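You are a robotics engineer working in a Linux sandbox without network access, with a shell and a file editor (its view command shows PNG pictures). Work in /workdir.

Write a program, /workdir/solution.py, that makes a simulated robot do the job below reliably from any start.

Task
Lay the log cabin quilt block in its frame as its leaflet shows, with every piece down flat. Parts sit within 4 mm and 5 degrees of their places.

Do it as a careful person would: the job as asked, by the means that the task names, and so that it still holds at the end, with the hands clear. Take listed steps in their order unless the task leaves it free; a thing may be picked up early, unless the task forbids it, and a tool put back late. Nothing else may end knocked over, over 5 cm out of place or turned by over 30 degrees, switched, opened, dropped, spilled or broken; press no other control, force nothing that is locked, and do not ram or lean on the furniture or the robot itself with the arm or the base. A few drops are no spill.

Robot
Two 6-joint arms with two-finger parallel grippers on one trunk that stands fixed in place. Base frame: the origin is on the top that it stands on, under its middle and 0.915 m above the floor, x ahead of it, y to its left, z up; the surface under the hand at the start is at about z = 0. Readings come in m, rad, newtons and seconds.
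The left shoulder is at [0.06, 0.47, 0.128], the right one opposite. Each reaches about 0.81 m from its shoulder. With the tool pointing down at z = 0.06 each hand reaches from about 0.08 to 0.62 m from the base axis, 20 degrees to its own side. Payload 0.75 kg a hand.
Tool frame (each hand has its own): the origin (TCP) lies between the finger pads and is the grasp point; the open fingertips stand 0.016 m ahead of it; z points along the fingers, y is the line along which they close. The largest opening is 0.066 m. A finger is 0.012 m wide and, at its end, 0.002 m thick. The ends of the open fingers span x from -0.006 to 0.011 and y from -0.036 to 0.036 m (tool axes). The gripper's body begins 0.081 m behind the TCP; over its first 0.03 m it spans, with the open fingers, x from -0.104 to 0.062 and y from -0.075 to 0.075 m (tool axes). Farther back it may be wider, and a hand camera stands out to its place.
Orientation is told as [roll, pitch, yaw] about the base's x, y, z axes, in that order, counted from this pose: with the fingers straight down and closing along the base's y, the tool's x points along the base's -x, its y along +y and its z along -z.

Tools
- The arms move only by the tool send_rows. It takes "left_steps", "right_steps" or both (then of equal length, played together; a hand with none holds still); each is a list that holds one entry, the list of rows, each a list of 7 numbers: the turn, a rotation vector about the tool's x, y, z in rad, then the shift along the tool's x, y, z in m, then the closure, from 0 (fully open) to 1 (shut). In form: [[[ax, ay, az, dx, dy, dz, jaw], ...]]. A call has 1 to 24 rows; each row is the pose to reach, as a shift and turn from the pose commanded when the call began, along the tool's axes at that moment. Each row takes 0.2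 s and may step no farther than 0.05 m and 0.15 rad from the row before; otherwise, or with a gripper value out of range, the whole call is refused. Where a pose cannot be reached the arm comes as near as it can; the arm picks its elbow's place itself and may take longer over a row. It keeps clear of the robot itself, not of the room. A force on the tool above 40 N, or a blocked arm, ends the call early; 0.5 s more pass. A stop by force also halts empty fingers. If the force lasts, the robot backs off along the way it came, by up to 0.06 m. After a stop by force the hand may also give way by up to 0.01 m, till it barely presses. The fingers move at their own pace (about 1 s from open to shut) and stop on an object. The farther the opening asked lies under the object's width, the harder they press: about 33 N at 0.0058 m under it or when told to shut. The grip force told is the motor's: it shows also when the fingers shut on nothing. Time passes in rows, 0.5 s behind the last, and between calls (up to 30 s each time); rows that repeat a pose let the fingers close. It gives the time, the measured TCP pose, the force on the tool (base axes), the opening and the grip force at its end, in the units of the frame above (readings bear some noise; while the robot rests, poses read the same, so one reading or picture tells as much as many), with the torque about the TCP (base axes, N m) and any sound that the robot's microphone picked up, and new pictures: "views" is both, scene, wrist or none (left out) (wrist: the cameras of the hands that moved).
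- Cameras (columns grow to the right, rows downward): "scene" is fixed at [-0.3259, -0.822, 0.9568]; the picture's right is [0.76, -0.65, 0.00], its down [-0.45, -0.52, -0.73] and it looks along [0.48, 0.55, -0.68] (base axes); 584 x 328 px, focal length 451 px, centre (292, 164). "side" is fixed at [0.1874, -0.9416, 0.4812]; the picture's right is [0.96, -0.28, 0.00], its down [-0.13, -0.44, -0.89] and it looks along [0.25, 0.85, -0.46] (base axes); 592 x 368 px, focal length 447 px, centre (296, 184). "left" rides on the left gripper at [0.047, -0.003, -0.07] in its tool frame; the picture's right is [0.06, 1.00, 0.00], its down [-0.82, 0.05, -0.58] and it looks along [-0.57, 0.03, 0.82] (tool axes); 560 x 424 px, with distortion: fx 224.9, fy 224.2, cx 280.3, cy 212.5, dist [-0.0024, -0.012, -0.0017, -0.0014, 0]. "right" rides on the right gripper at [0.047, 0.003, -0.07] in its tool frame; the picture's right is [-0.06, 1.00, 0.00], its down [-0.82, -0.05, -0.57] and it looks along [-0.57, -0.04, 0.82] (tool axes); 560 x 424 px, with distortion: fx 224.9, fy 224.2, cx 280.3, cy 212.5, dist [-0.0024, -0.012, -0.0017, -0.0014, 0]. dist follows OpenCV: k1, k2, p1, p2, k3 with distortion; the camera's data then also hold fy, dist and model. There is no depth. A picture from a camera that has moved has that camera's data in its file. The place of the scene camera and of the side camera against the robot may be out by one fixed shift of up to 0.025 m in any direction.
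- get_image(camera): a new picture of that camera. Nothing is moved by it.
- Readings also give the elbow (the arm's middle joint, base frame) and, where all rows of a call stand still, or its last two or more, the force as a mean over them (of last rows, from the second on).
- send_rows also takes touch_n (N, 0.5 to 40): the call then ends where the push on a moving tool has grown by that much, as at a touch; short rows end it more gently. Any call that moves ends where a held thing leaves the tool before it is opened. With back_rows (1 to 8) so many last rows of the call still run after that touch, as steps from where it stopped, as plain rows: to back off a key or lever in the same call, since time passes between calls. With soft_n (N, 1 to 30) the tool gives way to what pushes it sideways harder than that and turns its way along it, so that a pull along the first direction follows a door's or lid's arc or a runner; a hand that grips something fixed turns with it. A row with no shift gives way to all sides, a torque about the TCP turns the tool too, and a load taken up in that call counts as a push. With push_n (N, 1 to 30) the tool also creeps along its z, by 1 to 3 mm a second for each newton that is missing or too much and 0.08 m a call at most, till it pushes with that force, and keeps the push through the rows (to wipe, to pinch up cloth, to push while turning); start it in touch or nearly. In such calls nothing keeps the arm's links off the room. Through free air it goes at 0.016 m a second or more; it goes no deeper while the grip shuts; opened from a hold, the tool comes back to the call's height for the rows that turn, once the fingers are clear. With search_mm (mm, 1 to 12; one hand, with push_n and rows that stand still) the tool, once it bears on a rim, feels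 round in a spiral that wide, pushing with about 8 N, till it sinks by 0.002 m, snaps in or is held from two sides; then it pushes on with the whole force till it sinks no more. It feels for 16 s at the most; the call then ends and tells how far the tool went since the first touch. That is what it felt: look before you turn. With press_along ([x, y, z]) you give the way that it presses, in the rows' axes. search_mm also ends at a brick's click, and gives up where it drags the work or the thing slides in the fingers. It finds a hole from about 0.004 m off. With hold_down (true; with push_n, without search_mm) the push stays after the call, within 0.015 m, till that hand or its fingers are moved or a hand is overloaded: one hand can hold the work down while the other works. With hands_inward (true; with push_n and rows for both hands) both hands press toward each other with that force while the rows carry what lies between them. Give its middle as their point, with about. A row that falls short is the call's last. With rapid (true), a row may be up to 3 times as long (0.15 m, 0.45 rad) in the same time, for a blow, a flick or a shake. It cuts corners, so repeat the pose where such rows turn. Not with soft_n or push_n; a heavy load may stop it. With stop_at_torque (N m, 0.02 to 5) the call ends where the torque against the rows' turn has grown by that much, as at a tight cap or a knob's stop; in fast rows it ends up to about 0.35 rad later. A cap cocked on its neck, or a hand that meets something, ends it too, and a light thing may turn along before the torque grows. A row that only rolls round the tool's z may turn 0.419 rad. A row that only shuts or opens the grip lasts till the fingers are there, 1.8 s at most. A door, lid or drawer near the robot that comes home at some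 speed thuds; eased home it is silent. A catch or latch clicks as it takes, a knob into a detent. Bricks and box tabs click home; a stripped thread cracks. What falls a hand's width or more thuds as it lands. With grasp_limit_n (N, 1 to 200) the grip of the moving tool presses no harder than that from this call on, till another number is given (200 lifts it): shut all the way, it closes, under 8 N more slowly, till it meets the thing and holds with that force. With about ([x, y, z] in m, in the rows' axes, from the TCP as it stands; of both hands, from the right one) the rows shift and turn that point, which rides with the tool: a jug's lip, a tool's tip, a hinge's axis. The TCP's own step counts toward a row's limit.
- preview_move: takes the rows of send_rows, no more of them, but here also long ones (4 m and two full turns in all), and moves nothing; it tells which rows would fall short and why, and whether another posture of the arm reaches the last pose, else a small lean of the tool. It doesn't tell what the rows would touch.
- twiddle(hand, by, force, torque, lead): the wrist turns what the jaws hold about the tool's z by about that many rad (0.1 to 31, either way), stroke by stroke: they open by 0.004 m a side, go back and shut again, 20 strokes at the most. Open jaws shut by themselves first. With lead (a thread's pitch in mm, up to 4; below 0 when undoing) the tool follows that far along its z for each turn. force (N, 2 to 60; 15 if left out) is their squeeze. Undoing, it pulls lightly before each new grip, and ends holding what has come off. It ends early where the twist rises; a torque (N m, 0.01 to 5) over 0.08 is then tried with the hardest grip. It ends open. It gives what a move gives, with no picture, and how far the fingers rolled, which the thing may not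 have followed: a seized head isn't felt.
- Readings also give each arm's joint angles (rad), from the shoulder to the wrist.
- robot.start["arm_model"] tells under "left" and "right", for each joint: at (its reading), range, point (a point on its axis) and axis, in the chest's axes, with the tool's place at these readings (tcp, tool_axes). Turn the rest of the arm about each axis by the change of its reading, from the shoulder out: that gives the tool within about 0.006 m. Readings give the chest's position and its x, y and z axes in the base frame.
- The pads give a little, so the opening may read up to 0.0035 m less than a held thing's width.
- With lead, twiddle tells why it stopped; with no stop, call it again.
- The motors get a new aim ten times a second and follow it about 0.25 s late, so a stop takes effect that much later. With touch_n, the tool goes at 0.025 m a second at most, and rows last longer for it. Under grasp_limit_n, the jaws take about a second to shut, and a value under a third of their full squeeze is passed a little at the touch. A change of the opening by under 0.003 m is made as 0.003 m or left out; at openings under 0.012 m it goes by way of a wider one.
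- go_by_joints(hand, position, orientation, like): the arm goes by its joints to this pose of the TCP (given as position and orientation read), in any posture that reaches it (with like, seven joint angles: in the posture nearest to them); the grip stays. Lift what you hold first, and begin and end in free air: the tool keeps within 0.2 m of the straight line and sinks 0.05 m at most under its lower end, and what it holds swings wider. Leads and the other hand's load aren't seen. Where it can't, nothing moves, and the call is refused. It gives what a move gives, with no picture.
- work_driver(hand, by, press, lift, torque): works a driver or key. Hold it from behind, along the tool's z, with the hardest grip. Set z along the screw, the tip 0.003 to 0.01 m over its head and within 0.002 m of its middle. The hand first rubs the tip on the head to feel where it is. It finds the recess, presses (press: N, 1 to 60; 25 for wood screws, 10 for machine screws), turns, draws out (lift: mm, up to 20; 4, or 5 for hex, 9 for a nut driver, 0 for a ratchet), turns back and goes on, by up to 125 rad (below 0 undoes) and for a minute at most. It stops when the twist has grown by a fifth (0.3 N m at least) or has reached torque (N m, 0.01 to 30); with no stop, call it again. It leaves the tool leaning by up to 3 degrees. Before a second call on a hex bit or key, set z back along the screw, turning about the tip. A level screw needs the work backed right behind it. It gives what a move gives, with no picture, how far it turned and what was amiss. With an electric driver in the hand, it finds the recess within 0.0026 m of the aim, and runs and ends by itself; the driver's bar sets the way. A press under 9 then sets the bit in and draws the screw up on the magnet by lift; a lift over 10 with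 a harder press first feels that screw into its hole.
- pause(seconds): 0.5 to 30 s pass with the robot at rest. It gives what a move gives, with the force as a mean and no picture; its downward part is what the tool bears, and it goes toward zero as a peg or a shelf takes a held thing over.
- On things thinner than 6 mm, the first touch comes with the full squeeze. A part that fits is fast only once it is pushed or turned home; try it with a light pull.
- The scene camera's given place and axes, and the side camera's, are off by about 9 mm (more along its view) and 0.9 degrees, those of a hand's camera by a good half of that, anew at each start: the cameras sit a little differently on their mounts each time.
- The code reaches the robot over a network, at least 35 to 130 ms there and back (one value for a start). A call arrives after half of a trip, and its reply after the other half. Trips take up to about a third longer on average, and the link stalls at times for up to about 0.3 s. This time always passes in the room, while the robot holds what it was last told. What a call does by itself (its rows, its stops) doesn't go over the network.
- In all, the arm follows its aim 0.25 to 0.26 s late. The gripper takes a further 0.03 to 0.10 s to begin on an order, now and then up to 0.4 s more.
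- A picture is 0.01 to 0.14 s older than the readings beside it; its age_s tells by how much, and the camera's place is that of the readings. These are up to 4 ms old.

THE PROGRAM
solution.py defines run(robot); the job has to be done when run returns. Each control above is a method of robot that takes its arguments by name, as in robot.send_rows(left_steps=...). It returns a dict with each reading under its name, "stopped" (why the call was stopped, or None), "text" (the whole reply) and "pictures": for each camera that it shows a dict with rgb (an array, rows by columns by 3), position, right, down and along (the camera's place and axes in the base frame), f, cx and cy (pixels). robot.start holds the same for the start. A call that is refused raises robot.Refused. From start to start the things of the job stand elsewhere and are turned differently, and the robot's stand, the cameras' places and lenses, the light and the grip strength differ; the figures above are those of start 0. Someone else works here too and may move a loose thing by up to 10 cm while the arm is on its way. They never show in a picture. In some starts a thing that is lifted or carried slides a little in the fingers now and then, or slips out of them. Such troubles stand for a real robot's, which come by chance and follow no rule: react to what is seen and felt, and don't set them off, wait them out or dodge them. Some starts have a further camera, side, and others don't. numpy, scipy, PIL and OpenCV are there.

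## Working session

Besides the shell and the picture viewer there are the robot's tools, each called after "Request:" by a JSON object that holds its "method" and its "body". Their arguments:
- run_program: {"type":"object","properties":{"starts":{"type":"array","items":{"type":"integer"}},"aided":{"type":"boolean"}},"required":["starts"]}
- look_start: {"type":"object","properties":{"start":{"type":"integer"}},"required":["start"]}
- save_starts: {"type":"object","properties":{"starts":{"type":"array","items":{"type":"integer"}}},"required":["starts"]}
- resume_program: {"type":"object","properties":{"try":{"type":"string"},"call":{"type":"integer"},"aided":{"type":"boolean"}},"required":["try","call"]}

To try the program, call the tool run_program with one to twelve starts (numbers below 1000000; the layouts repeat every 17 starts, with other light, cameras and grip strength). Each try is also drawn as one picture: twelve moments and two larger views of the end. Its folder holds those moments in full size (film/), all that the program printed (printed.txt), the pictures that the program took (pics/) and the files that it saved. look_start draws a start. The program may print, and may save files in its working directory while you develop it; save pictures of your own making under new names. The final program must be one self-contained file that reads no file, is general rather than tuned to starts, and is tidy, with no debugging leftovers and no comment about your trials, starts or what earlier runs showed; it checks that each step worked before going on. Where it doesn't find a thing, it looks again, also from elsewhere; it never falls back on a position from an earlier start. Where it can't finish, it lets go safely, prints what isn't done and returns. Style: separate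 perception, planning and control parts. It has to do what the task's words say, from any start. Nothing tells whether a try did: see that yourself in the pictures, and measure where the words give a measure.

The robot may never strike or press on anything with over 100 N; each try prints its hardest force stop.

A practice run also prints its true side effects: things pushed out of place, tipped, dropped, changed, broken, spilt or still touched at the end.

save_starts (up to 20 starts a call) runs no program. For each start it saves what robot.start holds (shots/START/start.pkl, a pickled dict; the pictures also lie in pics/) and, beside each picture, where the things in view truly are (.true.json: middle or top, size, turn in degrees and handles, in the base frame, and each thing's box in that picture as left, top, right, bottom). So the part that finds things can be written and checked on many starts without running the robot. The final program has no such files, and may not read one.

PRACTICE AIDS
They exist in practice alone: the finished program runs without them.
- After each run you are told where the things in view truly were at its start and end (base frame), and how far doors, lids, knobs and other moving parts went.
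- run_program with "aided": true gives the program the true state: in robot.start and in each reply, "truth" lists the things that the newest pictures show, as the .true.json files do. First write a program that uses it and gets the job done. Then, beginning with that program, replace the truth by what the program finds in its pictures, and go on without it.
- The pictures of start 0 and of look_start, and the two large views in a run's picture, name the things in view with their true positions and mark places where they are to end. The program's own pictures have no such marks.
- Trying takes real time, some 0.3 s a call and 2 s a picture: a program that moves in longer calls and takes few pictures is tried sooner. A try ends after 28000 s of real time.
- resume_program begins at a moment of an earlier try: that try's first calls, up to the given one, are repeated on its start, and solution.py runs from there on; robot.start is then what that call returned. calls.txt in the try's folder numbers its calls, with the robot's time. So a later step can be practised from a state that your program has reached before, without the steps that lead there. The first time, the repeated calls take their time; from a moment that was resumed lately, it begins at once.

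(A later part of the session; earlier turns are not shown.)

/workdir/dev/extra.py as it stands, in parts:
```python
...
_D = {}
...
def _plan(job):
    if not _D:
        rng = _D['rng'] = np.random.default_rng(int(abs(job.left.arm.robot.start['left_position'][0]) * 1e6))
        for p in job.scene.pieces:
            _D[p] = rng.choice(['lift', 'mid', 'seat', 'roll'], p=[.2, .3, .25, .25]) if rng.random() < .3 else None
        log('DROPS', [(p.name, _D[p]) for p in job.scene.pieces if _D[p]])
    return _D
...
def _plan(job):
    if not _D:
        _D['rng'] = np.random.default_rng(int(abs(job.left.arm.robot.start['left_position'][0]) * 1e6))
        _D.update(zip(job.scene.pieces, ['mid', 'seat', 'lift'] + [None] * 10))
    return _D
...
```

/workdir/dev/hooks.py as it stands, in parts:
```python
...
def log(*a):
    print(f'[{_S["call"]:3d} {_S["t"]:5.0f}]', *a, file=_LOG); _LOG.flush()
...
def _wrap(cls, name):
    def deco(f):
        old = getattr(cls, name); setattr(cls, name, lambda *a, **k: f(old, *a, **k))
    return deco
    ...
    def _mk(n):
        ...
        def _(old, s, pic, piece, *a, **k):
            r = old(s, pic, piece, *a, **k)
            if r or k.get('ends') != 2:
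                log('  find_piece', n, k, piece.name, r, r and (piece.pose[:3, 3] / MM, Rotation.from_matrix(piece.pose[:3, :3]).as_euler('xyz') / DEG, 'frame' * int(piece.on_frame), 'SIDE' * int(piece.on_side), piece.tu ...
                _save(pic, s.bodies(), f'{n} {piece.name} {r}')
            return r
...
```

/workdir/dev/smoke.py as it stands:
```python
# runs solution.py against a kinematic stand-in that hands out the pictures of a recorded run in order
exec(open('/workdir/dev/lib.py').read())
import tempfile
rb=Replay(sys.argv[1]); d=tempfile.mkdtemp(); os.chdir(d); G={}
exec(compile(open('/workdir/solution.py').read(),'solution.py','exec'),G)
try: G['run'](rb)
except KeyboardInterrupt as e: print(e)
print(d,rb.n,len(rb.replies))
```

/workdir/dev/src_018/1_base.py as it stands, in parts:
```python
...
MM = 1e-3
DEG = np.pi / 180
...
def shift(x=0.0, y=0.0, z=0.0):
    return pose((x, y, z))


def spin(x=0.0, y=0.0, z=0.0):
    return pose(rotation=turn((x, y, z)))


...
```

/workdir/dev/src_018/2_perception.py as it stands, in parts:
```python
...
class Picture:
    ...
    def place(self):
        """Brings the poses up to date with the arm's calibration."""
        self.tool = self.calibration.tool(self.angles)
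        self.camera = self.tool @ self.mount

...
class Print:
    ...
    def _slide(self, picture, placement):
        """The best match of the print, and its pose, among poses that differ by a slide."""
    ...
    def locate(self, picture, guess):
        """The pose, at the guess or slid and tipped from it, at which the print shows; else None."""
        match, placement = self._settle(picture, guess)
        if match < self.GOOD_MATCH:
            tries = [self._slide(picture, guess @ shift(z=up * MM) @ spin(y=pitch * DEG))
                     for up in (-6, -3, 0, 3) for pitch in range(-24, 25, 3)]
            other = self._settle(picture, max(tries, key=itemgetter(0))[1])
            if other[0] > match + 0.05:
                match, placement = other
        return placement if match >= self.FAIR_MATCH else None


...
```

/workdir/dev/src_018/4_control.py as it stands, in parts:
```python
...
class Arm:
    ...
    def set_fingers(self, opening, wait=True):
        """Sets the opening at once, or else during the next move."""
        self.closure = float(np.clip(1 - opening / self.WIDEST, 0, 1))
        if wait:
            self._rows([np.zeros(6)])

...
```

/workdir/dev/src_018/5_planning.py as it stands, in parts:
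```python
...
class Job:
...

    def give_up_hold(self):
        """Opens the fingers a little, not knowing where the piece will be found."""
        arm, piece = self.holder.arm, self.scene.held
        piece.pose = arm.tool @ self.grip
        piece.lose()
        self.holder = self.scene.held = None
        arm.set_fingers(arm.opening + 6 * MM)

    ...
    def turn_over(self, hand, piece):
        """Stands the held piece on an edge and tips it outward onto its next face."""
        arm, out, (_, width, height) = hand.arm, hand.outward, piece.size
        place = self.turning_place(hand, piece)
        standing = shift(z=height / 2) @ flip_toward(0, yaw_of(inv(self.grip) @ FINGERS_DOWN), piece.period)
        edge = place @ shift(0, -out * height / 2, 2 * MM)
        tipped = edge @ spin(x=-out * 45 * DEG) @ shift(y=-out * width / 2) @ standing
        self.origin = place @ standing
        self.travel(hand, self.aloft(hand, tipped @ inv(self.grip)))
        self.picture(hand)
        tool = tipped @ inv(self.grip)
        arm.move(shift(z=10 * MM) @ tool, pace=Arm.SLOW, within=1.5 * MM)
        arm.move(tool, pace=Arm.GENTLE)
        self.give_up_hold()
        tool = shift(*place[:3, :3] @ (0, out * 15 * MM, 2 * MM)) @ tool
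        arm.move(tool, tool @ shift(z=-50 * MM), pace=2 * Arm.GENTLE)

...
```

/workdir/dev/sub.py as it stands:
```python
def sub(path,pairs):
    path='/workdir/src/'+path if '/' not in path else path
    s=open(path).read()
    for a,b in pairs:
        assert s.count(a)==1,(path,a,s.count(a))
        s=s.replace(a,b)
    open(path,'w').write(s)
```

```bash
cd /workdir; grep -E "FORCED|TURN_OVER|PRINT|INSERT|find_anyhow \{'ends': 1|on_tray \{'ends': 1" runs/022_start32/log.txt | sed 's/array//g; s/  */ /g; s/find_piece //; s/ log//' | cut -c1-140 | tail -n +20 | head -24; grep -A12 TURN_OVER runs/022_start32/log.txt | sed -n 1,12p | sed 's/  */ /g' | cut -c1-150; ls runs/022_start32/film
```

```text
[133 304] PRINT Mishap: the left arm stopped: stopped in row 9 (left hand): the held thing left the tool; the commanded pose is now the meas
[139 316] find_on_tray {'ends': 1} long blue False False
[139 316] find_anyhow {'ends': 1, 'share': 0.8} long blue False False
[143 331] find_on_tray {'ends': 1} long blue False False
[143 331] find_anyhow {'ends': 1, 'share': 0.8} long blue True (([240.4, 327.5, 16.9]), ([-0.7, 0.5, 2.3]), '', 'SIDE', 6)
[151 350] TURN_OVER left long blue
[161 375] find_on_tray {'ends': 1} long blue True (([244.2, 326.4, 10.1]), ([0. , 0. , 3.4]), '', '', 7)
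[168 387] INSERT left long blue
[195 428] FORCED DROP seat short blue
[198 433] PRINT Mishap: forced drop.
[204 444] find_on_tray {'ends': 1} short blue True (([260.9, 77.7, 6.2]), ([0. , 0. , 1.8]), '', '', 1)
[230 492] INSERT right short blue
[257 539] FORCED DROP lift long pink
[259 541] PRINT Mishap: forced drop.
[265 551] find_on_tray {'ends': 1} long pink True (([255.8, 198.4, 11.1]), ([0., 0., 2.]), '', '', 1)
[289 596] INSERT right long pink
[304 618] PRINT Not done, as test over. Not laid: short pink, long purple log, short purple log, long yellow log, short yellow log, long gre
[ 28 56] TURN_OVER left long blue log
[ 29 60] move l [243.5 320.4 86.3] 3 miss [ 0.1 0.7 -0.2 0.2 0.1 -0.1] calls 1 op 23.5
[ 30 60] held [0.94] [-0.3 0. 9.1 0.1 0.3 0.1] 
[ 31 62] move l [243.6 320.3 41.5] 3 miss [ 0.2 0.7 -0.9 0.2 0.2 -0.1] calls 1 op 23.5
[ 32 64] move l [243.6 320.3 31.5] 3 miss [ 0.4 0.4 -0.5 0.3 0.1 -0.2] calls 1 op 23.5
[ 32 64] GIVE_UP_HOLD
[ 34 69] move l [240.7 370.6 68.8] 3 miss [ 0.8 1.4 1. 0.4 -0.4 -0.1] calls 1 op 29.6
[ 34 69] SEARCH long blue log
[ 35 73] move l [214.2 310.6 180. ] 0 miss [-0.9 0.4 -0.7 -0. 0. 0. ] calls 1 op 66.1
[ 36 73] find_piece find_anyhow {'ends': 0, 'share': 0.6} long blue log True (array([242.5, 305.4, 9.5]), array([-7.5, -0.1, 2.5]), '', '', 2)
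[ 37 81] move l [167.8 302.2 88. ] 2 miss [ 0.4 0. 0. -0. -0. -0.1] calls 1 op 66.1
[ 38 81] find_piece find_on_tray {'ends': 1} long blue log True (array([245.2, 307.6, 10.8]), array([0. , 0. , 2.6]), '', '', 2)
00_0s.png
01_35s.png
02_60s.png
03_86s.png
04_120s.png
05_151s.png
06_202s.png
07_253s.png
08_323s.png
09_405s.png
10_504s.png
11_622s.png
```

View /workdir/runs/022_start32/film.png

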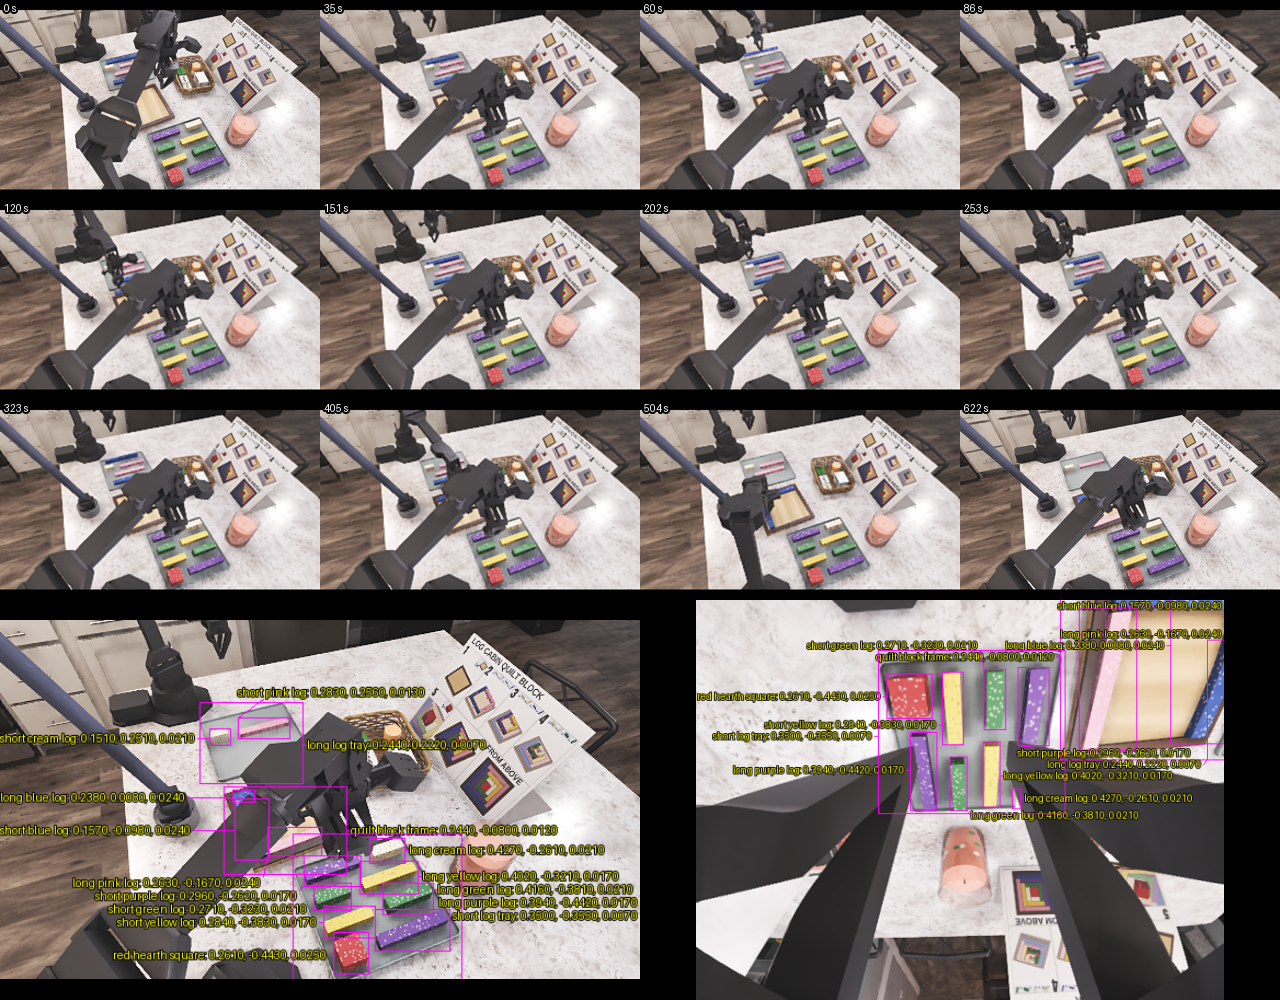

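```bash
cd /workdir; export OMP_NUM_THREADS=1; cat dev/ov.py; python3 dev/snap.py 022_start31 & python3 dev/snap.py 022_start32; wait; ls runs/022_start31/ov | grep -E "^(052|054|056|058|119|122)"; ls runs/022_start32/ov | grep -E "^(137|139|141|143)"
```

```text
import sys,glob,cv2,numpy as np
# usage: ov.py RUN:call[:k] ...   (k = which overlay of that call, default first)
fs=[]
for a in sys.argv[1:]:
    r,c,*k=a.split(':'); r=r if '_' in r else None
    d=r or d
    fs.append(sorted(glob.glob(f'/workdir/runs/{d.replace("_","_start")}/ov/{int(c):03d}_*.jpg'))[int(k[0]) if k else 0])
ims=[cv2.imread(f) for f in fs][:6];cols=2 if len(ims)<=4 else 3
if cols==3: ims=[cv2.resize(i,None,fx=.75,fy=.75,interpolation=cv2.INTER_AREA) for i in ims]
if len(ims)==1: cols=1
while len(ims)%cols: ims.append(ims[0]*0)
cv2.imwrite('/workdir/v/o.jpg',np.vstack([np.hstack(ims[i:i+cols]) for i in range(0,len(ims),cols)]),[1,92])
022_start31 213 213 118
022_start32 305 305 176
052_024.jpg
052_025.jpg
054_026.jpg
054_027.jpg
056_028.jpg
056_029.jpg
056_030.jpg
058_031.jpg
058_032.jpg
119_060.jpg
119_061.jpg
122_062.jpg
137_055.jpg
137_056.jpg
137_057.jpg
139_058.jpg
139_059.jpg
141_060.jpg
141_061.jpg
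141_062.jpg
143_063.jpg
143_064.jpg
```

```bash
cd /workdir; python3 dev/ov.py 022_31:52:-1 :54:-1 :122 022_32:137:-1 :139:-1 :141:-1; grep -E "^\[(137|141)" runs/022_start32/log.txt | sed 's/array//g; s/  */ /g' | cut -c1-170
```

```text
[137 308] find_piece find_on_tray {'ends': 2} long pink log True (([258.7, 201. , 9.8]), ([0., 0., 3.]), '', '', 0)
[137 308] find_piece find_on_tray {'ends': 2} short pink log True (([286.5, 263.1, 10.4]), ([0. , 0. , 2.9]), '', '', 0)
[137 308] find_piece find_anyhow {'ends': 0, 'share': 0.6} long blue log True (([251.5, 138.4, 7.6]), ([-0.7, -1.8, 4.5]), '', '', 6)
[141 323] find_piece find_on_tray {'ends': 2} short blue log True (([237.9, 142.8, 10.9]), ([0. , 0. , 2.8]), '', '', 0)
[141 323] find_piece find_on_tray {'ends': 2} short cream log True (([152.9, 259.5, 21.6]), ([0. , 0. , 2.6]), '', '', 0)
[141 323] find_piece find_anyhow {'ends': 0, 'share': 0.6} long blue log True (([237.9, 330.5, 13.1]), ([ 0.9, -0.6, 1.7]), '', 'SIDE', 6)
```

View /workdir/v/o.jpg

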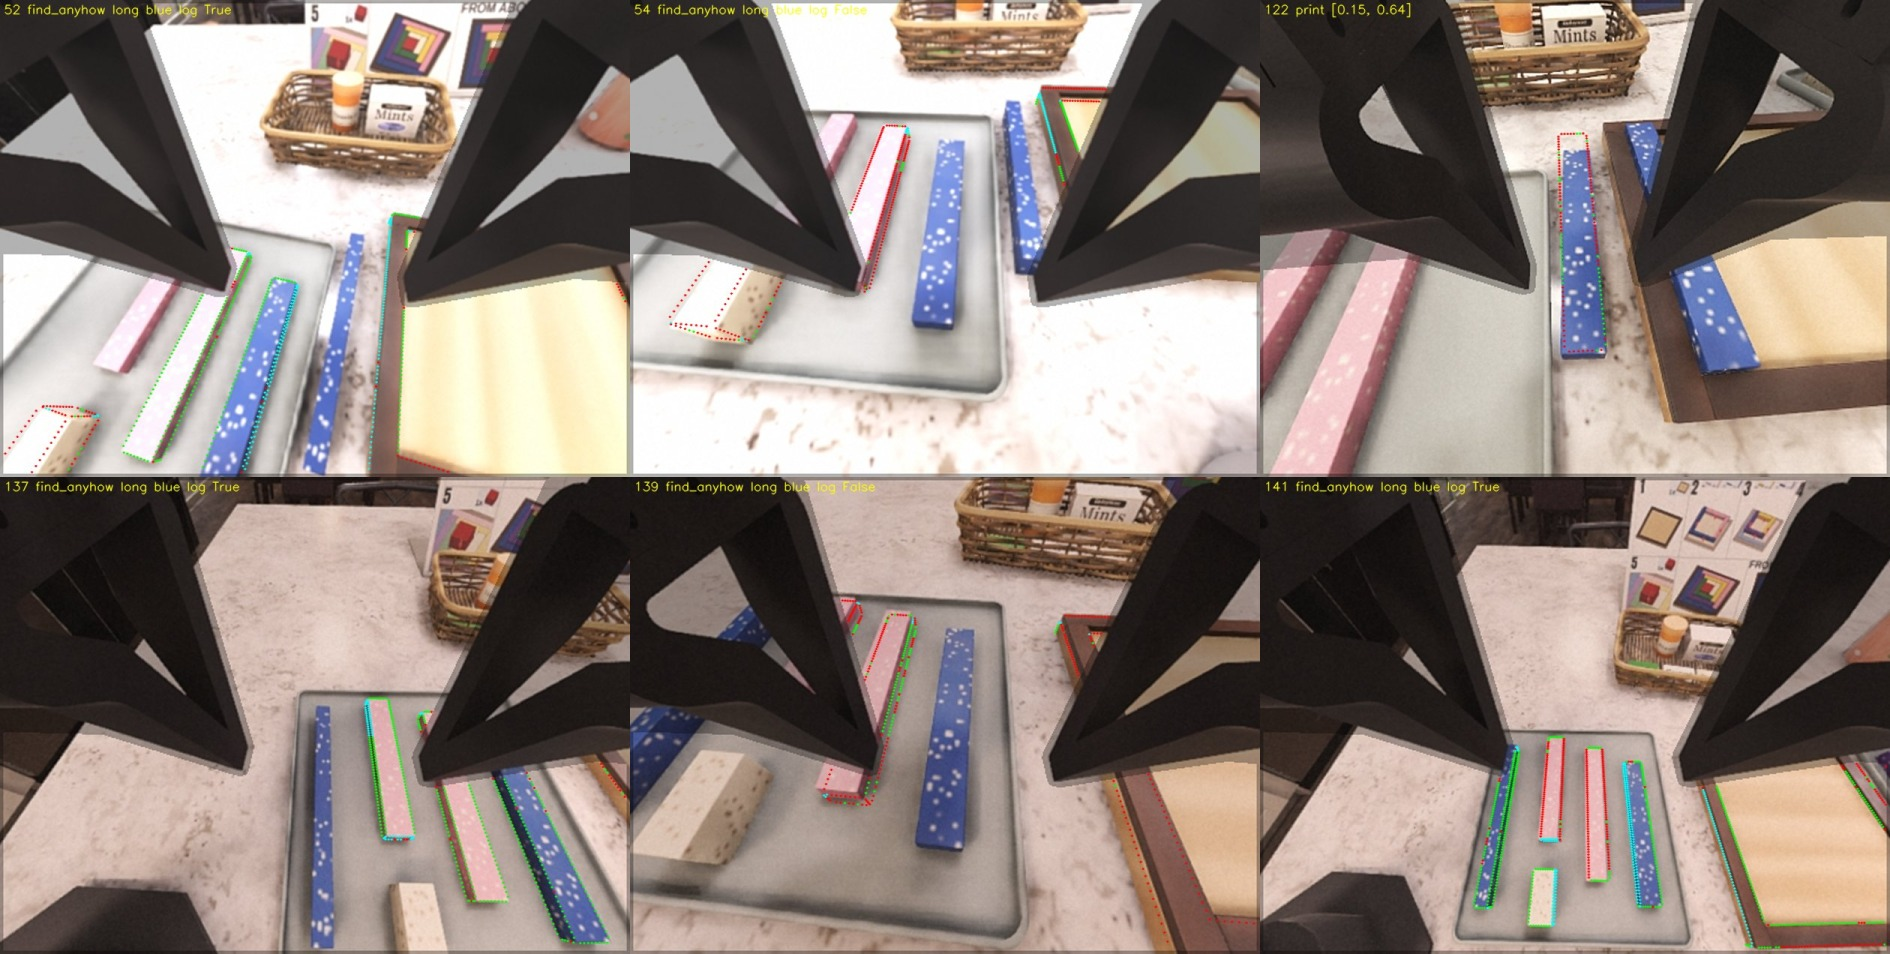

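```bash
cd /workdir; export OMP_NUM_THREADS=1; cat > /tmp/e.py <<'E'
exec(open('/workdir/dev/sub.py').read())
sub('2_perception.py',[("""            tries = [self._slide(picture, guess @ shift(z=up * MM) @ spin(y=pitch * DEG))
                     for up in (-6, -3, 0, 3) for pitch in range(-24, 25, 3)]
""","""            tries = [self._slide(picture, guess @ shift(z=up * MM) @ spin(y=pitch * DEG, z=yaw * DEG))
                     for up in (-6, -3, 0, 3) for pitch in range(-24, 25, 3) for yaw in (-2, 0, 2)]
""")])
sub('5_planning.py',[
("""    def give_up_hold(self):
""","""    def give_up_hold(self, play):
"""),("arm.set_fingers(arm.opening + 6 * MM)","arm.set_fingers(arm.opening + 2 * play)"),
("""        edge = place @ shift(0, -out * height / 2, 2 * MM)
        tipped = edge @ spin(x=-out * 45 * DEG)""","""        edge = place @ shift(0, -out * height / 2, -1.5 * MM)
        tipped = edge @ spin(x=-out * 50 * DEG)"""),
("""        self.give_up_hold()
        tool = shift(*place[:3, :3] @ (0, out * 15 * MM, 2 * MM)) @ tool
""","""        self.give_up_hold(play=1.7 * MM)
        tool = shift(*place[:3, :3] @ (0, out * 18 * MM, 3 * MM)) @ tool
"""),
("""            self.give_up_hold()
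""","""            self.give_up_hold(play=4 * MM)
""")])
E
python3 /tmp/e.py; cp dev/extra_drop.py dev/extra.py; cat >> dev/extra.py <<'E'
@_wrap(Job, 'can_go_on')
def _(old, s, hand, piece):
    _plan(s); _S.setdefault('turn', _D['rng'].integers(13))
    if piece is s.scene.pieces[_S['turn']] and s.holder and not _S.get('turned'):
        _S['turned'] = 1; piece.tumbles = 1; log('FORCED TURN', piece.name)
    return old(s, hand, piece)
E
cp dev/extra.py dev/extra_drop2.py; dev/build.sh; timeout 500 python3 dev/smoke.py 022_start31 2>&1 | tail -3
```

```text
2016 solution.py
diverged at 33
/tmp/tmpy80ii251 33 213
```

Request:
{"method": "run_program", "body": {"starts": [33,34,35,36,37,38,22,25]}}

```text
start 33: the program ran to its end; ended at 203 s after 80 calls; force stops 0; side effects: none; picture: runs/023_start33/film.png
truly, at the start (base frame, m): quilt block frame middle [0.217, -0.081, 0.012], turned -99.0 degrees; long blue log middle [0.232, 0.321, 0.013], turned 14.0 degrees; short blue log middle [0.264, 0.143, 0.013], turned 14.0 degrees; long pink log middle [0.271, 0.207, 0.013], turned 14.0 degrees; short pink log middle [0.286, 0.272, 0.013], turned 14.0 degrees; long purple log middle [0.385, -0.48, 0.017], turned 8.0 degrees; short purple log middle [0.264, -0.316, 0.017], turned 8.0 degrees; long yellow log middle [0.378, -0.36, 0.017], turned 8.0 degrees; short yellow log middle [0.269, -0.436, 0.017], turned 8.0 degrees; long green log middle [0.399, -0.417, 0.021], turned 8.0 degrees; short green log middle [0.248, -0.379, 0.021], turned 8.0 degrees; long cream log middle [0.394, -0.297, 0.021], turned 8.0 degrees; short cream log middle [0.157, 0.241, 0.021], turned 14.0 degrees; red hearth square middle [0.254, -0.499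, 0.025], turned 8.0 degrees; jar candle middle [0.58, -0.377, 0.073], turned -90.0 degrees; sugar packet middle [0.52, 0.031, 0.01], turned -98.0 degrees
truly, at the end (base frame, m): quilt block frame middle [0.217, -0.081, 0.012], turned -99.0 degrees; long blue log middle [0.204, -0.014, 0.027], turned -8.0 degrees; short blue log middle [0.264, 0.143, 0.013], turned 14.0 degrees; long pink log middle [0.271, 0.207, 0.013], turned 14.0 degrees; short pink log middle [0.286, 0.272, 0.013], turned 14.0 degrees; long purple log middle [0.385, -0.48, 0.017], turned 8.0 degrees; short purple log middle [0.264, -0.316, 0.017], turned 8.0 degrees; long yellow log middle [0.378, -0.36, 0.017], turned 8.0 degrees; short yellow log middle [0.269, -0.436, 0.017], turned 8.0 degrees; long green log middle [0.399, -0.417, 0.021], turned 8.0 degrees; short green log middle [0.248, -0.379, 0.021], turned 8.0 degrees; long cream log middle [0.394, -0.297, 0.021], turned 8.0 degrees; short cream log middle [0.157, 0.241, 0.021], turned 14.0 degrees; red hearth square middle [0.254, -0.499, 0.025], turned 8.0 degrees; long log tray middle [0.255, 0.231, 0.007], turned -76.0 degrees; short log tray middle [0.33, -0.4, 0.007], turned -82.0 degrees
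Mishap: forced drop.
Not done, as the long blue log is not to be found.  Not laid: long blue log, short blue log, long pink log, short pink log, long purple log, short purple log, long yellow log, short yellow log, long green log, short green log, long cream log, short cream log, red hearth square.

start 34: the program ran to its end; ended at 478 s after 224 calls; force stops 0; side effects: none; picture: runs/023_start34/film.png
truly, at the start (base frame, m): quilt block frame middle [0.255, -0.1, 0.012], turned -1.0 degrees; long blue log middle [0.259, 0.295, 0.013], turned 1.0 degrees; short blue log middle [0.251, 0.114, 0.013], turned 1.0 degrees; long pink log middle [0.272, 0.175, 0.013], turned 1.0 degrees; short pink log middle [0.3, 0.236, 0.013], turned 1.0 degrees; long purple log middle [0.372, -0.479, 0.017], turned 7.0 degrees; short purple log middle [0.255, -0.312, 0.017], turned 7.0 degrees; long yellow log middle [0.367, -0.359, 0.017], turned 7.0 degrees; short yellow log middle [0.256, -0.433, 0.017], turned 7.0 degrees; long green log middle [0.387, -0.417, 0.021], turned 7.0 degrees; short green log middle [0.237, -0.375, 0.021], turned 7.0 degrees; long cream log middle [0.385, -0.296, 0.021], turned 7.0 degrees; short cream log middle [0.168, 0.233, 0.021], turned 1.0 degrees; red hearth square middle [0.24, -0.495, 0.025], turned 7.0 degrees; long log tray middle [0.261, 0.202, 0.007], turned -89.0 degrees; cocoa packet middle [0.511, -0.034, 0.01], turned -98.0 degrees
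truly, at the end (base frame, m): 
Mishap: forced drop.
Mishap: the short pink log is not in the fingers.
Mishap: the short pink log is not in the fingers.
Mishap: the short pink log is not in the fingers.
Mishap: the short pink log is not in the fingers.
Mishap: the short pink log is not in the fingers.
Not done, as the short pink log is not in the fingers.  Not laid: short pink log, long purple log, short purple log, long yellow log, short yellow log, long green log, short green log, long cream log, short cream log, red hearth square.

start 35: the program ran to its end; ended at 922 s after 494 calls; force stops 0; side effects: none; picture: runs/023_start35/film.png
truly, at the start (base frame, m): quilt block frame middle [0.287, -0.096, 0.012], turned -9.0 degrees; long blue log middle [0.243, 0.298, 0.013], turned 1.0 degrees; short blue log middle [0.236, 0.118, 0.013], turned 1.0 degrees; long pink log middle [0.256, 0.178, 0.013], turned 1.0 degrees; short pink log middle [0.285, 0.239, 0.013], turned 1.0 degrees; long purple log middle [0.374, -0.503, 0.017], turned -1.0 degrees; short purple log middle [0.282, -0.322, 0.017], turned -1.0 degrees; long yellow log middle [0.387, -0.384, 0.017], turned -1.0 degrees; short yellow log middle [0.266, -0.441, 0.017], turned -1.0 degrees; long green log middle [0.398, -0.444, 0.021], turned -1.0 degrees; short green log middle [0.256, -0.381, 0.021], turned -1.0 degrees; long cream log middle [0.413, -0.324, 0.021], turned -1.0 degrees; short cream log middle [0.153, 0.236, 0.021], turned 1.0 degrees; red hearth square middle [0.241, -0.501, 0.025], turned -1.0 degrees; sugar packet middle [0.52, 0.031, 0.01], turned -98.0 degrees; cocoa packet middle [0.511, -0.034, 0.01], turned -98.0 degrees
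truly, at the end (base frame, m): quilt block frame middle [0.287, -0.095, 0.012], turned -9.0 degrees; long blue log middle [0.3, -0.008, 0.024], turned -9.0 degrees; short blue log middle [0.198, -0.093, 0.024], turned 81.0 degrees; long pink log middle [0.286, -0.185, 0.024], turned -9.0 degrees; short pink log middle [0.374, -0.109, 0.024], turned 81.0 degrees; long purple log middle [0.298, -0.033, 0.028], turned -9.0 degrees; short purple log middle [0.222, -0.098, 0.028], turned 81.0 degrees; long yellow log middle [0.289, -0.16, 0.028], turned -9.0 degrees; short yellow log middle [0.35, -0.106, 0.028], turned 81.0 degrees; long green log middle [0.293, -0.057, 0.032], turned -9.0 degrees; short green log middle [0.246, -0.103, 0.032], turned 81.0 degrees; long cream log middle [0.292, -0.136, 0.032], turned -9.0 degrees; short cream log middle [0.326, -0.102, 0.032], turned 81.0 degrees; red hearth square middle [0.286, -0.096, 0.036], turned -9.0 degrees; long log tray middle [0.245, 0.205, 0.007], turned -89.0 degrees; short log tray middle [0.333, -0.416, 0.007], turned -91.0 degrees
Mishap: forced drop.
The quilt block is laid.

start 36: the program ran to its end; ended at 896 s after 503 calls; force stops 0; side effects: none; picture: runs/023_start36/film.png
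truly, at the start (base frame, m): quilt block frame middle [0.213, -0.119, 0.012], turned -88.0 degrees; long blue log middle [0.255, 0.303, 0.013], turned -10.0 degrees; short blue log middle [0.21, 0.129, 0.013], turned -10.0 degrees; long pink log middle [0.243, 0.184, 0.013], turned -10.0 degrees; short pink log middle [0.283, 0.237, 0.013], turned -10.0 degrees; long purple log middle [0.366, -0.49, 0.017], turned 11.0 degrees; short purple log middle [0.236, -0.333, 0.017], turned 11.0 degrees; long yellow log middle [0.352, -0.37, 0.017], turned 11.0 degrees; short yellow log middle [0.247, -0.453, 0.017], turned 11.0 degrees; long green log middle [0.376, -0.426, 0.021], turned 11.0 degrees; short green log middle [0.223, -0.396, 0.021], turned 11.0 degrees; long cream log middle [0.364, -0.306, 0.021], turned 11.0 degrees; short cream log middle [0.153, 0.261, 0.021], turned -10.0 degrees; red hearth square middle [0.235, -0.516, 0.025], turned 11.0 degrees; short log tray middle [0.306, -0.413, 0.007], turned -79.0 degrees; jar candle middle [0.58, -0.377, 0.073], turned -90.0 degrees
truly, at the end (base frame, m): quilt block frame middle [0.213, -0.118, 0.012], turned -88.0 degrees; long blue log middle [0.21, -0.03, 0.024], turned 2.0 degrees; short blue log middle [0.125, -0.133, 0.024], turned 92.0 degrees; long pink log middle [0.228, -0.206, 0.024], turned 2.0 degrees; short pink log middle [0.301, -0.114, 0.024], turned 92.0 degrees; long purple log middle [0.211, -0.054, 0.028], turned 2.0 degrees; short purple log middle [0.15, -0.132, 0.028], turned 92.0 degrees; long yellow log middle [0.228, -0.181, 0.028], turned 2.0 degrees; short yellow log middle [0.277, -0.115, 0.028], turned 92.0 degrees; long green log middle [0.21, -0.079, 0.032], turned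 2.0 degrees; short green log middle [0.174, -0.133, 0.032], turned 92.0 degrees; long cream log middle [0.227, -0.157, 0.032], turned 2.0 degrees; short cream log middle [0.252, -0.117, 0.032], turned 92.0 degrees; red hearth square middle [0.212, -0.117, 0.036], turned 2.0 degrees; long log tray middle [0.238, 0.212, 0.007], turned -100.0 degrees; short log tray middle [0.306, -0.413, 0.007], turned -79.0 degrees
truly, parts that move: second island drawer slides from 0 (shut) to 400 (open) mm: 0 at the start, 0 to 0 on the way, 0 at the end
Mishap: forced drop.
Mishap: the right arm stopped: stopped in row 10 (right hand): the held thing left the tool; the commanded pose is now the measured one.
Mishap: forced drop.
Mishap: the red hearth square is not where it was.
The quilt block is laid.

start 37: the program ran to its end; ended at 1051 s after 550 calls; force stops 0; side effects: none; picture: runs/023_start37/film.png
truly, at the start (base frame, m): quilt block frame middle [0.291, -0.122, 0.012], turned -89.0 degrees; long blue log middle [0.243, 0.31, 0.013], turned 10.0 degrees; short blue log middle [0.262, 0.131, 0.013], turned 10.0 degrees; long pink log middle [0.274, 0.194, 0.013], turned 10.0 degrees; short pink log middle [0.293, 0.258, 0.013], turned 10.0 degrees; long purple log middle [0.371, -0.507, 0.017], turned -6.0 degrees; short purple log middle [0.295, -0.318, 0.017], turned -6.0 degrees; long yellow log middle [0.394, -0.389, 0.017], turned -6.0 degrees; short yellow log middle [0.269, -0.436, 0.017], turned -6.0 degrees; long green log middle [0.401, -0.45, 0.021], turned -6.0 degrees; short green log middle [0.264, -0.375, 0.021], turned -6.0 degrees; long cream log middle [0.425, -0.332, 0.021], turned -6.0 degrees; short cream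 log middle [0.163, 0.235, 0.021], turned 10.0 degrees; red hearth square middle [0.239, -0.493, 0.025], turned -6.0 degrees; short log tray middle [0.338, -0.416, 0.007], turned -96.0 degrees; jar candle middle [0.58, -0.377, 0.073], turned -90.0 degrees
truly, at the end (base frame, m): quilt block frame middle [0.291, -0.122, 0.012], turned -89.0 degrees; long blue log middle [0.29, -0.034, 0.024], turned 1.0 degrees; short blue log middle [0.203, -0.137, 0.024], turned 91.0 degrees; long pink log middle [0.305, -0.21, 0.024], turned 1.0 degrees; short pink log middle [0.379, -0.121, 0.024], turned 91.0 degrees; long purple log middle [0.29, -0.058, 0.028], turned 1.0 degrees; short purple log middle [0.228, -0.135, 0.028], turned 91.0 degrees; long yellow log middle [0.304, -0.186, 0.028], turned 1.0 degrees; short yellow log middle [0.355, -0.121, 0.028], turned 91.0 degrees; long green log middle [0.29, -0.083, 0.032], turned 1.0 degrees; short green log middle [0.252, -0.135, 0.032], turned 91.0 degrees; long cream log middle [0.305, -0.161, 0.032], turned 1.0 degrees; short cream log middle [0.33, -0.122, 0.032], turned 91.0 degrees; red hearth square middle [0.292, -0.123, 0.036], turned 3.0 degrees; long log tray middle [0.259, 0.218, 0.007], turned -80.0 degrees; short log tray middle [0.338, -0.416, 0.007], turned -96.0 degrees
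truly, parts that move: second island drawer slides from 0 (shut) to 400 (open) mm: 0 at the start, 0 to 0 on the way, 0 at the end
Mishap: the long blue log is not where it was.
Mishap: forced drop.
Mishap: the long yellow log does not sit well.
Mishap: forced drop.
Mishap: forced drop.
Mishap: the left arm stopped: out of reach.
The quilt block is laid.

start 38: the program ran to its end; ended at 1181 s after 636 calls; force stops 0; side effects: none; picture: runs/023_start38/film.png
truly, at the start (base frame, m): quilt block frame middle [0.244, -0.083, 0.012], turned -96.0 degrees; long blue log middle [0.267, 0.321, 0.013], turned 0.0 degrees; short blue log middle [0.256, 0.141, 0.013], turned 0.0 degrees; long pink log middle [0.278, 0.201, 0.013], turned 0.0 degrees; short pink log middle [0.308, 0.261, 0.013], turned 0.0 degrees; long purple log middle [0.383, -0.482, 0.017], turned 10.0 degrees; short purple log middle [0.258, -0.321, 0.017], turned 10.0 degrees; long yellow log middle [0.373, -0.362, 0.017], turned 10.0 degrees; short yellow log middle [0.266, -0.442, 0.017], turned 10.0 degrees; long green log middle [0.396, -0.419, 0.021], turned 10.0 degrees; short green log middle [0.244, -0.384, 0.021], turned 10.0 degrees; long cream log middle [0.387, -0.299, 0.021], turned 10.0 degrees; short cream log middle [0.176, 0.26, 0.021], turned 0.0 degrees; red hearth square middle [0.252, -0.505, 0.025], turned 10.0 degrees; long log tray middle [0.268, 0.228, 0.007], turned -90.0 degrees; sugar packet middle [0.52, 0.031, 0.01], turned -98.0 degrees
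truly, at the end (base frame, m): quilt block frame middle [0.244, -0.082, 0.012], turned -97.0 degrees; long blue log middle [0.254, 0.005, 0.024], turned -7.0 degrees; short blue log middle [0.155, -0.084, 0.024], turned 83.0 degrees; long pink log middle [0.247, -0.171, 0.024], turned -7.0 degrees; short pink log middle [0.332, -0.091, 0.024], turned 83.0 degrees; long purple log middle [0.251, -0.019, 0.028], turned -7.0 degrees; short purple log middle [0.179, -0.086, 0.028], turned 83.0 degrees; long yellow log middle [0.249, -0.147, 0.028], turned -7.0 degrees; short yellow log middle [0.307, -0.091, 0.028], turned 83.0 degrees; long green log middle [0.247, -0.043, 0.032], turned -6.0 degrees; short green log middle [0.204, -0.091, 0.032], turned 84.0 degrees; long cream log middle [0.25, -0.122, 0.032], turned -6.0 degrees; short cream log middle [0.283, -0.088, 0.032], turned 83.0 degrees; red hearth square middle [0.244, -0.082, 0.036], turned -6.0 degrees; long log tray middle [0.268, 0.228, 0.007], turned -90.0 degrees; short log tray middle [0.326, -0.404, 0.007], turned -80.0 degrees
truly, parts that move: first island drawer slides from 0 (shut) to 400 (open) mm: 0 at the start, 0 to 0 on the way, 0 at the end; second island drawer slides from 0 (shut) to 400 (open) mm: 0 at the start, 0 to 0 on the way, 0 at the end
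Mishap: forced drop.
Mishap: the short blue log is not where it was.
Mishap: forced drop.
Mishap: the right arm stopped: stopped in row 8 (right hand): the held thing left the tool; the commanded pose is now the measured one.
Mishap: forced drop.
Mishap: the right arm stopped: stopped in row 10 (right hand): the held thing left the tool; the commanded pose is now the measured one.
Mishap: the right arm stopped: stopped in row 7 (right hand): the held thing left the tool; the commanded pose is now the measured one.
Mishap: the right arm stopped: stopped in row 9 (right hand): the held thing left the tool; the commanded pose is now the measured one.
The quilt block is laid.

start 22: the program ran to its end; ended at 132 s after 57 calls; force stops 0; side effects: none; picture: runs/023_start22/film.png
truly, at the start (base frame, m): quilt block frame middle [0.27, -0.075, 0.012], turned -89.0 degrees; long blue log middle [0.237, 0.292, 0.013], turned 3.0 degrees; short blue log middle [0.234, 0.111, 0.013], turned 3.0 degrees; long pink log middle [0.253, 0.173, 0.013], turned 3.0 degrees; short pink log middle [0.28, 0.234, 0.013], turned 3.0 degrees; long purple log middle [0.387, -0.445, 0.017], turned 1.0 degrees; short purple log middle [0.286, -0.267, 0.017], turned 1.0 degrees; long yellow log middle [0.394, -0.324, 0.017], turned 1.0 degrees; short yellow log middle [0.276, -0.387, 0.017], turned 1.0 degrees; long green log middle [0.408, -0.384, 0.021], turned 1.0 degrees; short green log middle [0.263, -0.328, 0.021], turned 1.0 degrees; long cream log middle [0.417, -0.264, 0.021], turned 1.0 degrees; short cream log middle [0.148, 0.227, 0.021], turned 3.0 degrees; red hearth square middle [0.254, -0.448, 0.025], turned 1.0 degrees; sugar packet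 middle [0.52, 0.031, 0.01], turned -98.0 degrees; long log tray middle [0.242, 0.199, 0.007], turned -87.0 degrees
truly, at the end (base frame, m): quilt block frame middle [0.27, -0.075, 0.012], turned -89.0 degrees; long blue log middle [0.237, 0.291, 0.013], turned 3.0 degrees; short blue log middle [0.234, 0.111, 0.013], turned 3.0 degrees; long pink log middle [0.253, 0.172, 0.013], turned 3.0 degrees; short pink log middle [0.28, 0.234, 0.013], turned 3.0 degrees; long purple log middle [0.387, -0.445, 0.017], turned 1.0 degrees; short purple log middle [0.286, -0.267, 0.017], turned 1.0 degrees; long yellow log middle [0.394, -0.324, 0.017], turned 1.0 degrees; short yellow log middle [0.276, -0.387, 0.017], turned 1.0 degrees; long green log middle [0.408, -0.384, 0.021], turned 1.0 degrees; short green log middle [0.263, -0.328, 0.021], turned 1.0 degrees; long cream log middle [0.417, -0.264, 0.021], turned 1.0 degrees; short cream log middle [0.145, 0.233, 0.021], turned -1.0 degrees; red hearth square middle [0.254, -0.448, 0.025], turned 1.0 degrees; long log tray middle [0.242, 0.199, 0.007], turned -87.0 degrees; short log tray middle [0.341, -0.359, 0.007], turned -89.0 degrees
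truly, parts that move: first island drawer slides from 0 (shut) to 400 (open) mm: 0 at the start, 0 to 0 on the way, 0 at the end
Mishap: forced drop.
Mishap: the left arm stopped: out of reach.
Mishap: the left arm stopped: out of reach.
Mishap: the left arm stopped: out of reach.
Mishap: the left arm stopped: out of reach.
Mishap: the left arm stopped: out of reach.
Not done, as the left arm stopped: out of reach.  Not laid: long blue log, short blue log, long pink log, short pink log, long purple log, short purple log, long yellow log, short yellow log, long green log, short green log, long cream log, short cream log, red hearth square.

start 25: the program ran to its end; ended at 473 s after 244 calls; force stops 0; side effects: none; picture: runs/023_start25/film.png
truly, at the start (base frame, m): quilt block frame middle [0.24, -0.078, 0.012], turned -94.0 degrees; long blue log middle [0.28, 0.31, 0.013], turned 1.0 degrees; short blue log middle [0.272, 0.129, 0.013], turned 1.0 degrees; long pink log middle [0.293, 0.19, 0.013], turned 1.0 degrees; short pink log middle [0.322, 0.251, 0.013], turned 1.0 degrees; long purple log middle [0.394, -0.46, 0.017], turned 18.0 degrees; short purple log middle [0.247, -0.319, 0.017], turned 18.0 degrees; long yellow log middle [0.366, -0.343, 0.017], turned 18.0 degrees; short yellow log middle [0.272, -0.437, 0.017], turned 18.0 degrees; long green log middle [0.397, -0.396, 0.021], turned 18.0 degrees; short green log middle [0.242, -0.384, 0.021], turned 18.0 degrees; long cream log middle [0.371, -0.278, 0.021], turned 18.0 degrees; short cream log middle [0.19, 0.248, 0.021], turned 1.0 degrees; red hearth square middle [0.268, -0.502, 0.025], turned 18.0 degrees; sugar packet middle [0.52, 0.031, 0.01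], turned -98.0 degrees; cocoa packet middle [0.511, -0.034, 0.01], turned -98.0 degrees
truly, at the end (base frame, m): quilt block frame middle [0.24, -0.078, 0.012], turned -94.0 degrees; long blue log middle [0.247, 0.01, 0.024], turned -4.0 degrees; short blue log middle [0.151, -0.082, 0.024], turned 86.0 degrees; long pink log middle [0.246, -0.167, 0.024], turned -4.0 degrees; short pink log middle [0.328, -0.085, 0.024], turned 86.0 degrees; long purple log middle [0.394, -0.46, 0.017], turned 18.0 degrees; short purple log middle [0.247, -0.319, 0.017], turned 18.0 degrees; long yellow log middle [0.366, -0.343, 0.017], turned 18.0 degrees; short yellow log middle [0.272, -0.437, 0.017], turned 18.0 degrees; long green log middle [0.397, -0.396, 0.021], turned 18.0 degrees; short green log middle [0.242, -0.384, 0.021], turned 18.0 degrees; long cream log middle [0.371, -0.278, 0.021], turned 18.0 degrees; short cream log middle [0.19, 0.248, 0.021], turned 1.0 degrees; red hearth square middle [0.268, -0.502, 0.025], turned 18.0 degrees; short log tray middle [0.326, -0.391, 0.007], turned -72.0 degrees; long log tray middle [0.282, 0.217, 0.007], turned -89.0 degrees
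Mishap: forced drop.
Mishap: forced drop.
Not done, as the long purple log is not to be found.  Not laid: long purple log, short purple log, long yellow log, short yellow log, long green log, short green log, long cream log, short cream log, red hearth square.
```

```bash
cd /workdir; export OMP_NUM_THREADS=1; (for s in 33 34 37; do python3 dev/snap.py 023_start$s; done) > /tmp/s0.txt 2>&1 & (for s in 22 25 38; do python3 dev/snap.py 023_start$s; done) > /tmp/s1.txt 2>&1 &
sleep 1; cat > dev/lg.sh <<'E'
#!/bin/sh
# lg.sh RUN_start from to [pattern]
awk -v a=$2 -v b=$3 '{n=substr($0,2,3)+0; if(n>=a&&n<=b) print}' /workdir/runs/$(echo $1 | sed 's/_/_start/')/log.txt | grep -E "${4:-.}" | sed 's/array//g; s/  */ /g; s/find_piece //; s/ log//; s/\[ /[/g; s/ \]/]/g; s/ ,/,/g' | sed "s/{'ends': \([0-9]\)[^}]*}/e\1/; s/, '', ''//" | cut -c1-${W:-150}
E
chmod +x dev/lg.sh; dev/lg.sh 023_25 0 20 "find_"; dev/lg.sh 023_25 200 250 "find_|move|SEARCH" | head -50
```

```text
[9 14] find_frame True ['L1333 e0.99 c1.00 ends[0.99, 1.0]'] (([233.1, -81.1]), np.float64(-8.4))
[11 19] find_on_tray e2 short purple True (([396.8, -468., 17.6]), ([0., 0., 14.3]), 0)
[11 19] find_on_tray e2 long yellow True (([362.2, -353.7, 15.9]), ([0., 0., 14.1]), 0)
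[11 19] find_on_tray e2 short yellow True (([261.2, -440.7, 16.8]), ([0., 0., 14.2]), 0)
[11 19] find_on_tray e2 long green True (([389.6, -408.5, 21.1]), ([0., 0., 14.]), 0)
[11 19] find_on_tray e2 short green True (([236.5, -385.6, 15.3]), ([0., 0., 15.3]), 0)
[11 19] find_on_tray e2 long cream True (([371.7, -288.9, 18.9]), ([0., 0., 13.7]), 0)
[11 19] find_on_tray e2 red hearth square True (([252.9, -505.6, 22.9]), ([0., 0., -75.8]), 0)
[17 36] find_frame True ['L1199 e1.00 c0.92 ends[1.0, 1.0]'] (([241.1, -79.9]), np.float64(-3.3))
[19 40] find_on_tray e2 long blue True (([278.1, 309.9, 10.7]), ([0., 0., 2.2]), 0)
[19 40] find_on_tray e2 short blue True (([272.6, 129.1, 10.9]), ([0., 0., 2.3]), 0)
[19 40] find_on_tray e2 long pink True (([293., 190.1, 11.2]), ([0., 0., 2.]), 0)
[19 40] find_on_tray e2 short pink True (([320.9, 251.1, 11.2]), ([0., 0., 2.1]), 0)
[19 40] find_on_tray e2 short cream True (([188.4, 245.9, 21.9]), ([0., 0., 2.1]), 0)
[202 373] move r [324. -86.3 42.1] 85 miss [-1.4 -0.8 -0.1 -0.2 0.3 0.2] calls 1 op 23.2
[205 377] move r [318.6 -138. 97.] 85 miss [2.6 -0.7 -0.6 0.2 -0.2 -0.2] calls 1 op 36.4
[206 377] SEARCH long purple
[207 382] move r [240. -370. 300.] 0 miss [0.5 -1.1 -1.5 -0. -0.1 0.1] calls 1 op 66.1
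[208 382] find_anyhow e0 long purple False False
[209 389] move r [170. -50. 220.] 0 miss [1.3 2.6 0.1 -0. 0. 0.] calls 1 op 66.1
[210 389] find_anyhow e0 long purple True (([253.1, -318.5, 15.6]), ([-1.2, -0.8, 19.]), 0)
[211 395] move r [206. -334.7 93.1] 19 miss [1.2 1.5 -0.4 0. -0.1 -0.1] calls 1 op 66.1
[212 395] find_on_tray e1 long purple False False
[212 395] find_anyhow e1 long purple False False
[213 402] move r [280. -60. 220.] 0 miss [-0. 0.8 0.9 -0.1 0. -0.] calls 1 op 66.1
[214 402] find_anyhow e0 long purple True (([228.7, -328.7, 15.4]), ([-2.2, 3.5, 15.]), 0)
[215 407] move r [180.6 -341.6 92.9] 15 miss [1.6 -0.1 -0.2 0. -0. -0.2] calls 1 op 66.1
[216 407] find_on_tray e1 long purple False False
[216 407] find_anyhow e1 long purple False False
[217 412] move r [160. -220. 220.] 0 miss [-2.4 -0.5 -1.3 0. 0.1 0.2] calls 1 op 66.1
[218 412] find_anyhow e0 long purple False False
[219 418] move r [290. -220. 220.] 0 miss [0.1 0.1 -0.2 -0.1 0.2 0.] calls 1 op 66.1
[220 418] find_anyhow e0 long purple True (([228.3, -325.1, 19.6]), ([-1.9, 4.8, 16.3]), 0)
[221 424] move r [180.5 -339. 97.1] 16 miss [1.3 0.4 0.5 0.1 -0.1 0.] calls 1 op 66.1
[222 424] find_on_tray e1 long purple False False
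[222 424] find_anyhow e1 long purple False False
[223 429] move r [320. -400. 220.] 0 miss [0.3 -0.8 -0.5 -0.1 0.2 0.1] calls 1 op 66.1
[224 429] find_anyhow e0 long purple False False
[225 433] move r [190. -420. 220.] 0 miss [0.9 0.8 0.3 0. 0.1 0.1] calls 1 op 66.1
[226 433] find_anyhow e0 long purple True (([252.7, -318.5, 15.3]), ([-1.2, -0.2, 17.8]), 0)
[227 438] move r [205.3 -333.7 92.8] 18 miss [1.9 -1.5 1.6 0.1 -0. -0.1] calls 1 op 66.1
[228 438] find_on_tray e1 long purple False False
[228 438] find_anyhow e1 long purple False False
[229 444] move r [240. -370. 300.] 0 miss [-0.1 -1.1 -1.5 -0. 0.2 -0.] calls 1 op 66.1
[230 446] move l [200. 220. 300.] 0 miss [-0.4 0.8 1.8 -0.3 -0. -0.2] calls 1 op 66.1
[231 446] find_anyhow e0 long purple False False
[232 451] move l [170. 50. 220.] 0 miss [-0.9 1.3 0.9 -0.1 -0. -0.1] calls 1 op 66.1
[233 451] find_anyhow e0 long purple False False
[234 454] move l [280. 60. 220.] 0 miss [-0.1 1.4 1.8 0. -0.1 0.] calls 1 op 66.1
[235 454] find_anyhow e0 long purple False False
[236 459] move l [160. 220. 220.] 0 miss [1.7 -1. 0.6 0.1 0.2 -0.3] calls 1 op 66.1
[237 459] find_anyhow e0 long purple False False
[238 463] move l [290. 220. 220.] 0 miss [-0.6 2.1 -0.6 0.1 -0. -0.] calls 1 op 66.1
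[239 463] find_anyhow e0 long purple False False
[240 468] move l [320. 400. 220.] 0 miss [0.6 0.8 0.9 0. -0.1 -0.3] calls 1 op 66.1
[241 468] find_anyhow e0 long purple False False
[242 470] move l [190. 420. 220.] 0 miss [-2.3 -1.2 -2. -0.1 0.3 -0.3] calls 1 op 66.1
[243 470] find_anyhow e0 long purple False False
[244 473] move l [200. 220. 300.] 0 miss [-0.1 0.4 0.4 -0. 0.1 -0.1] calls 1 op 66.1
```

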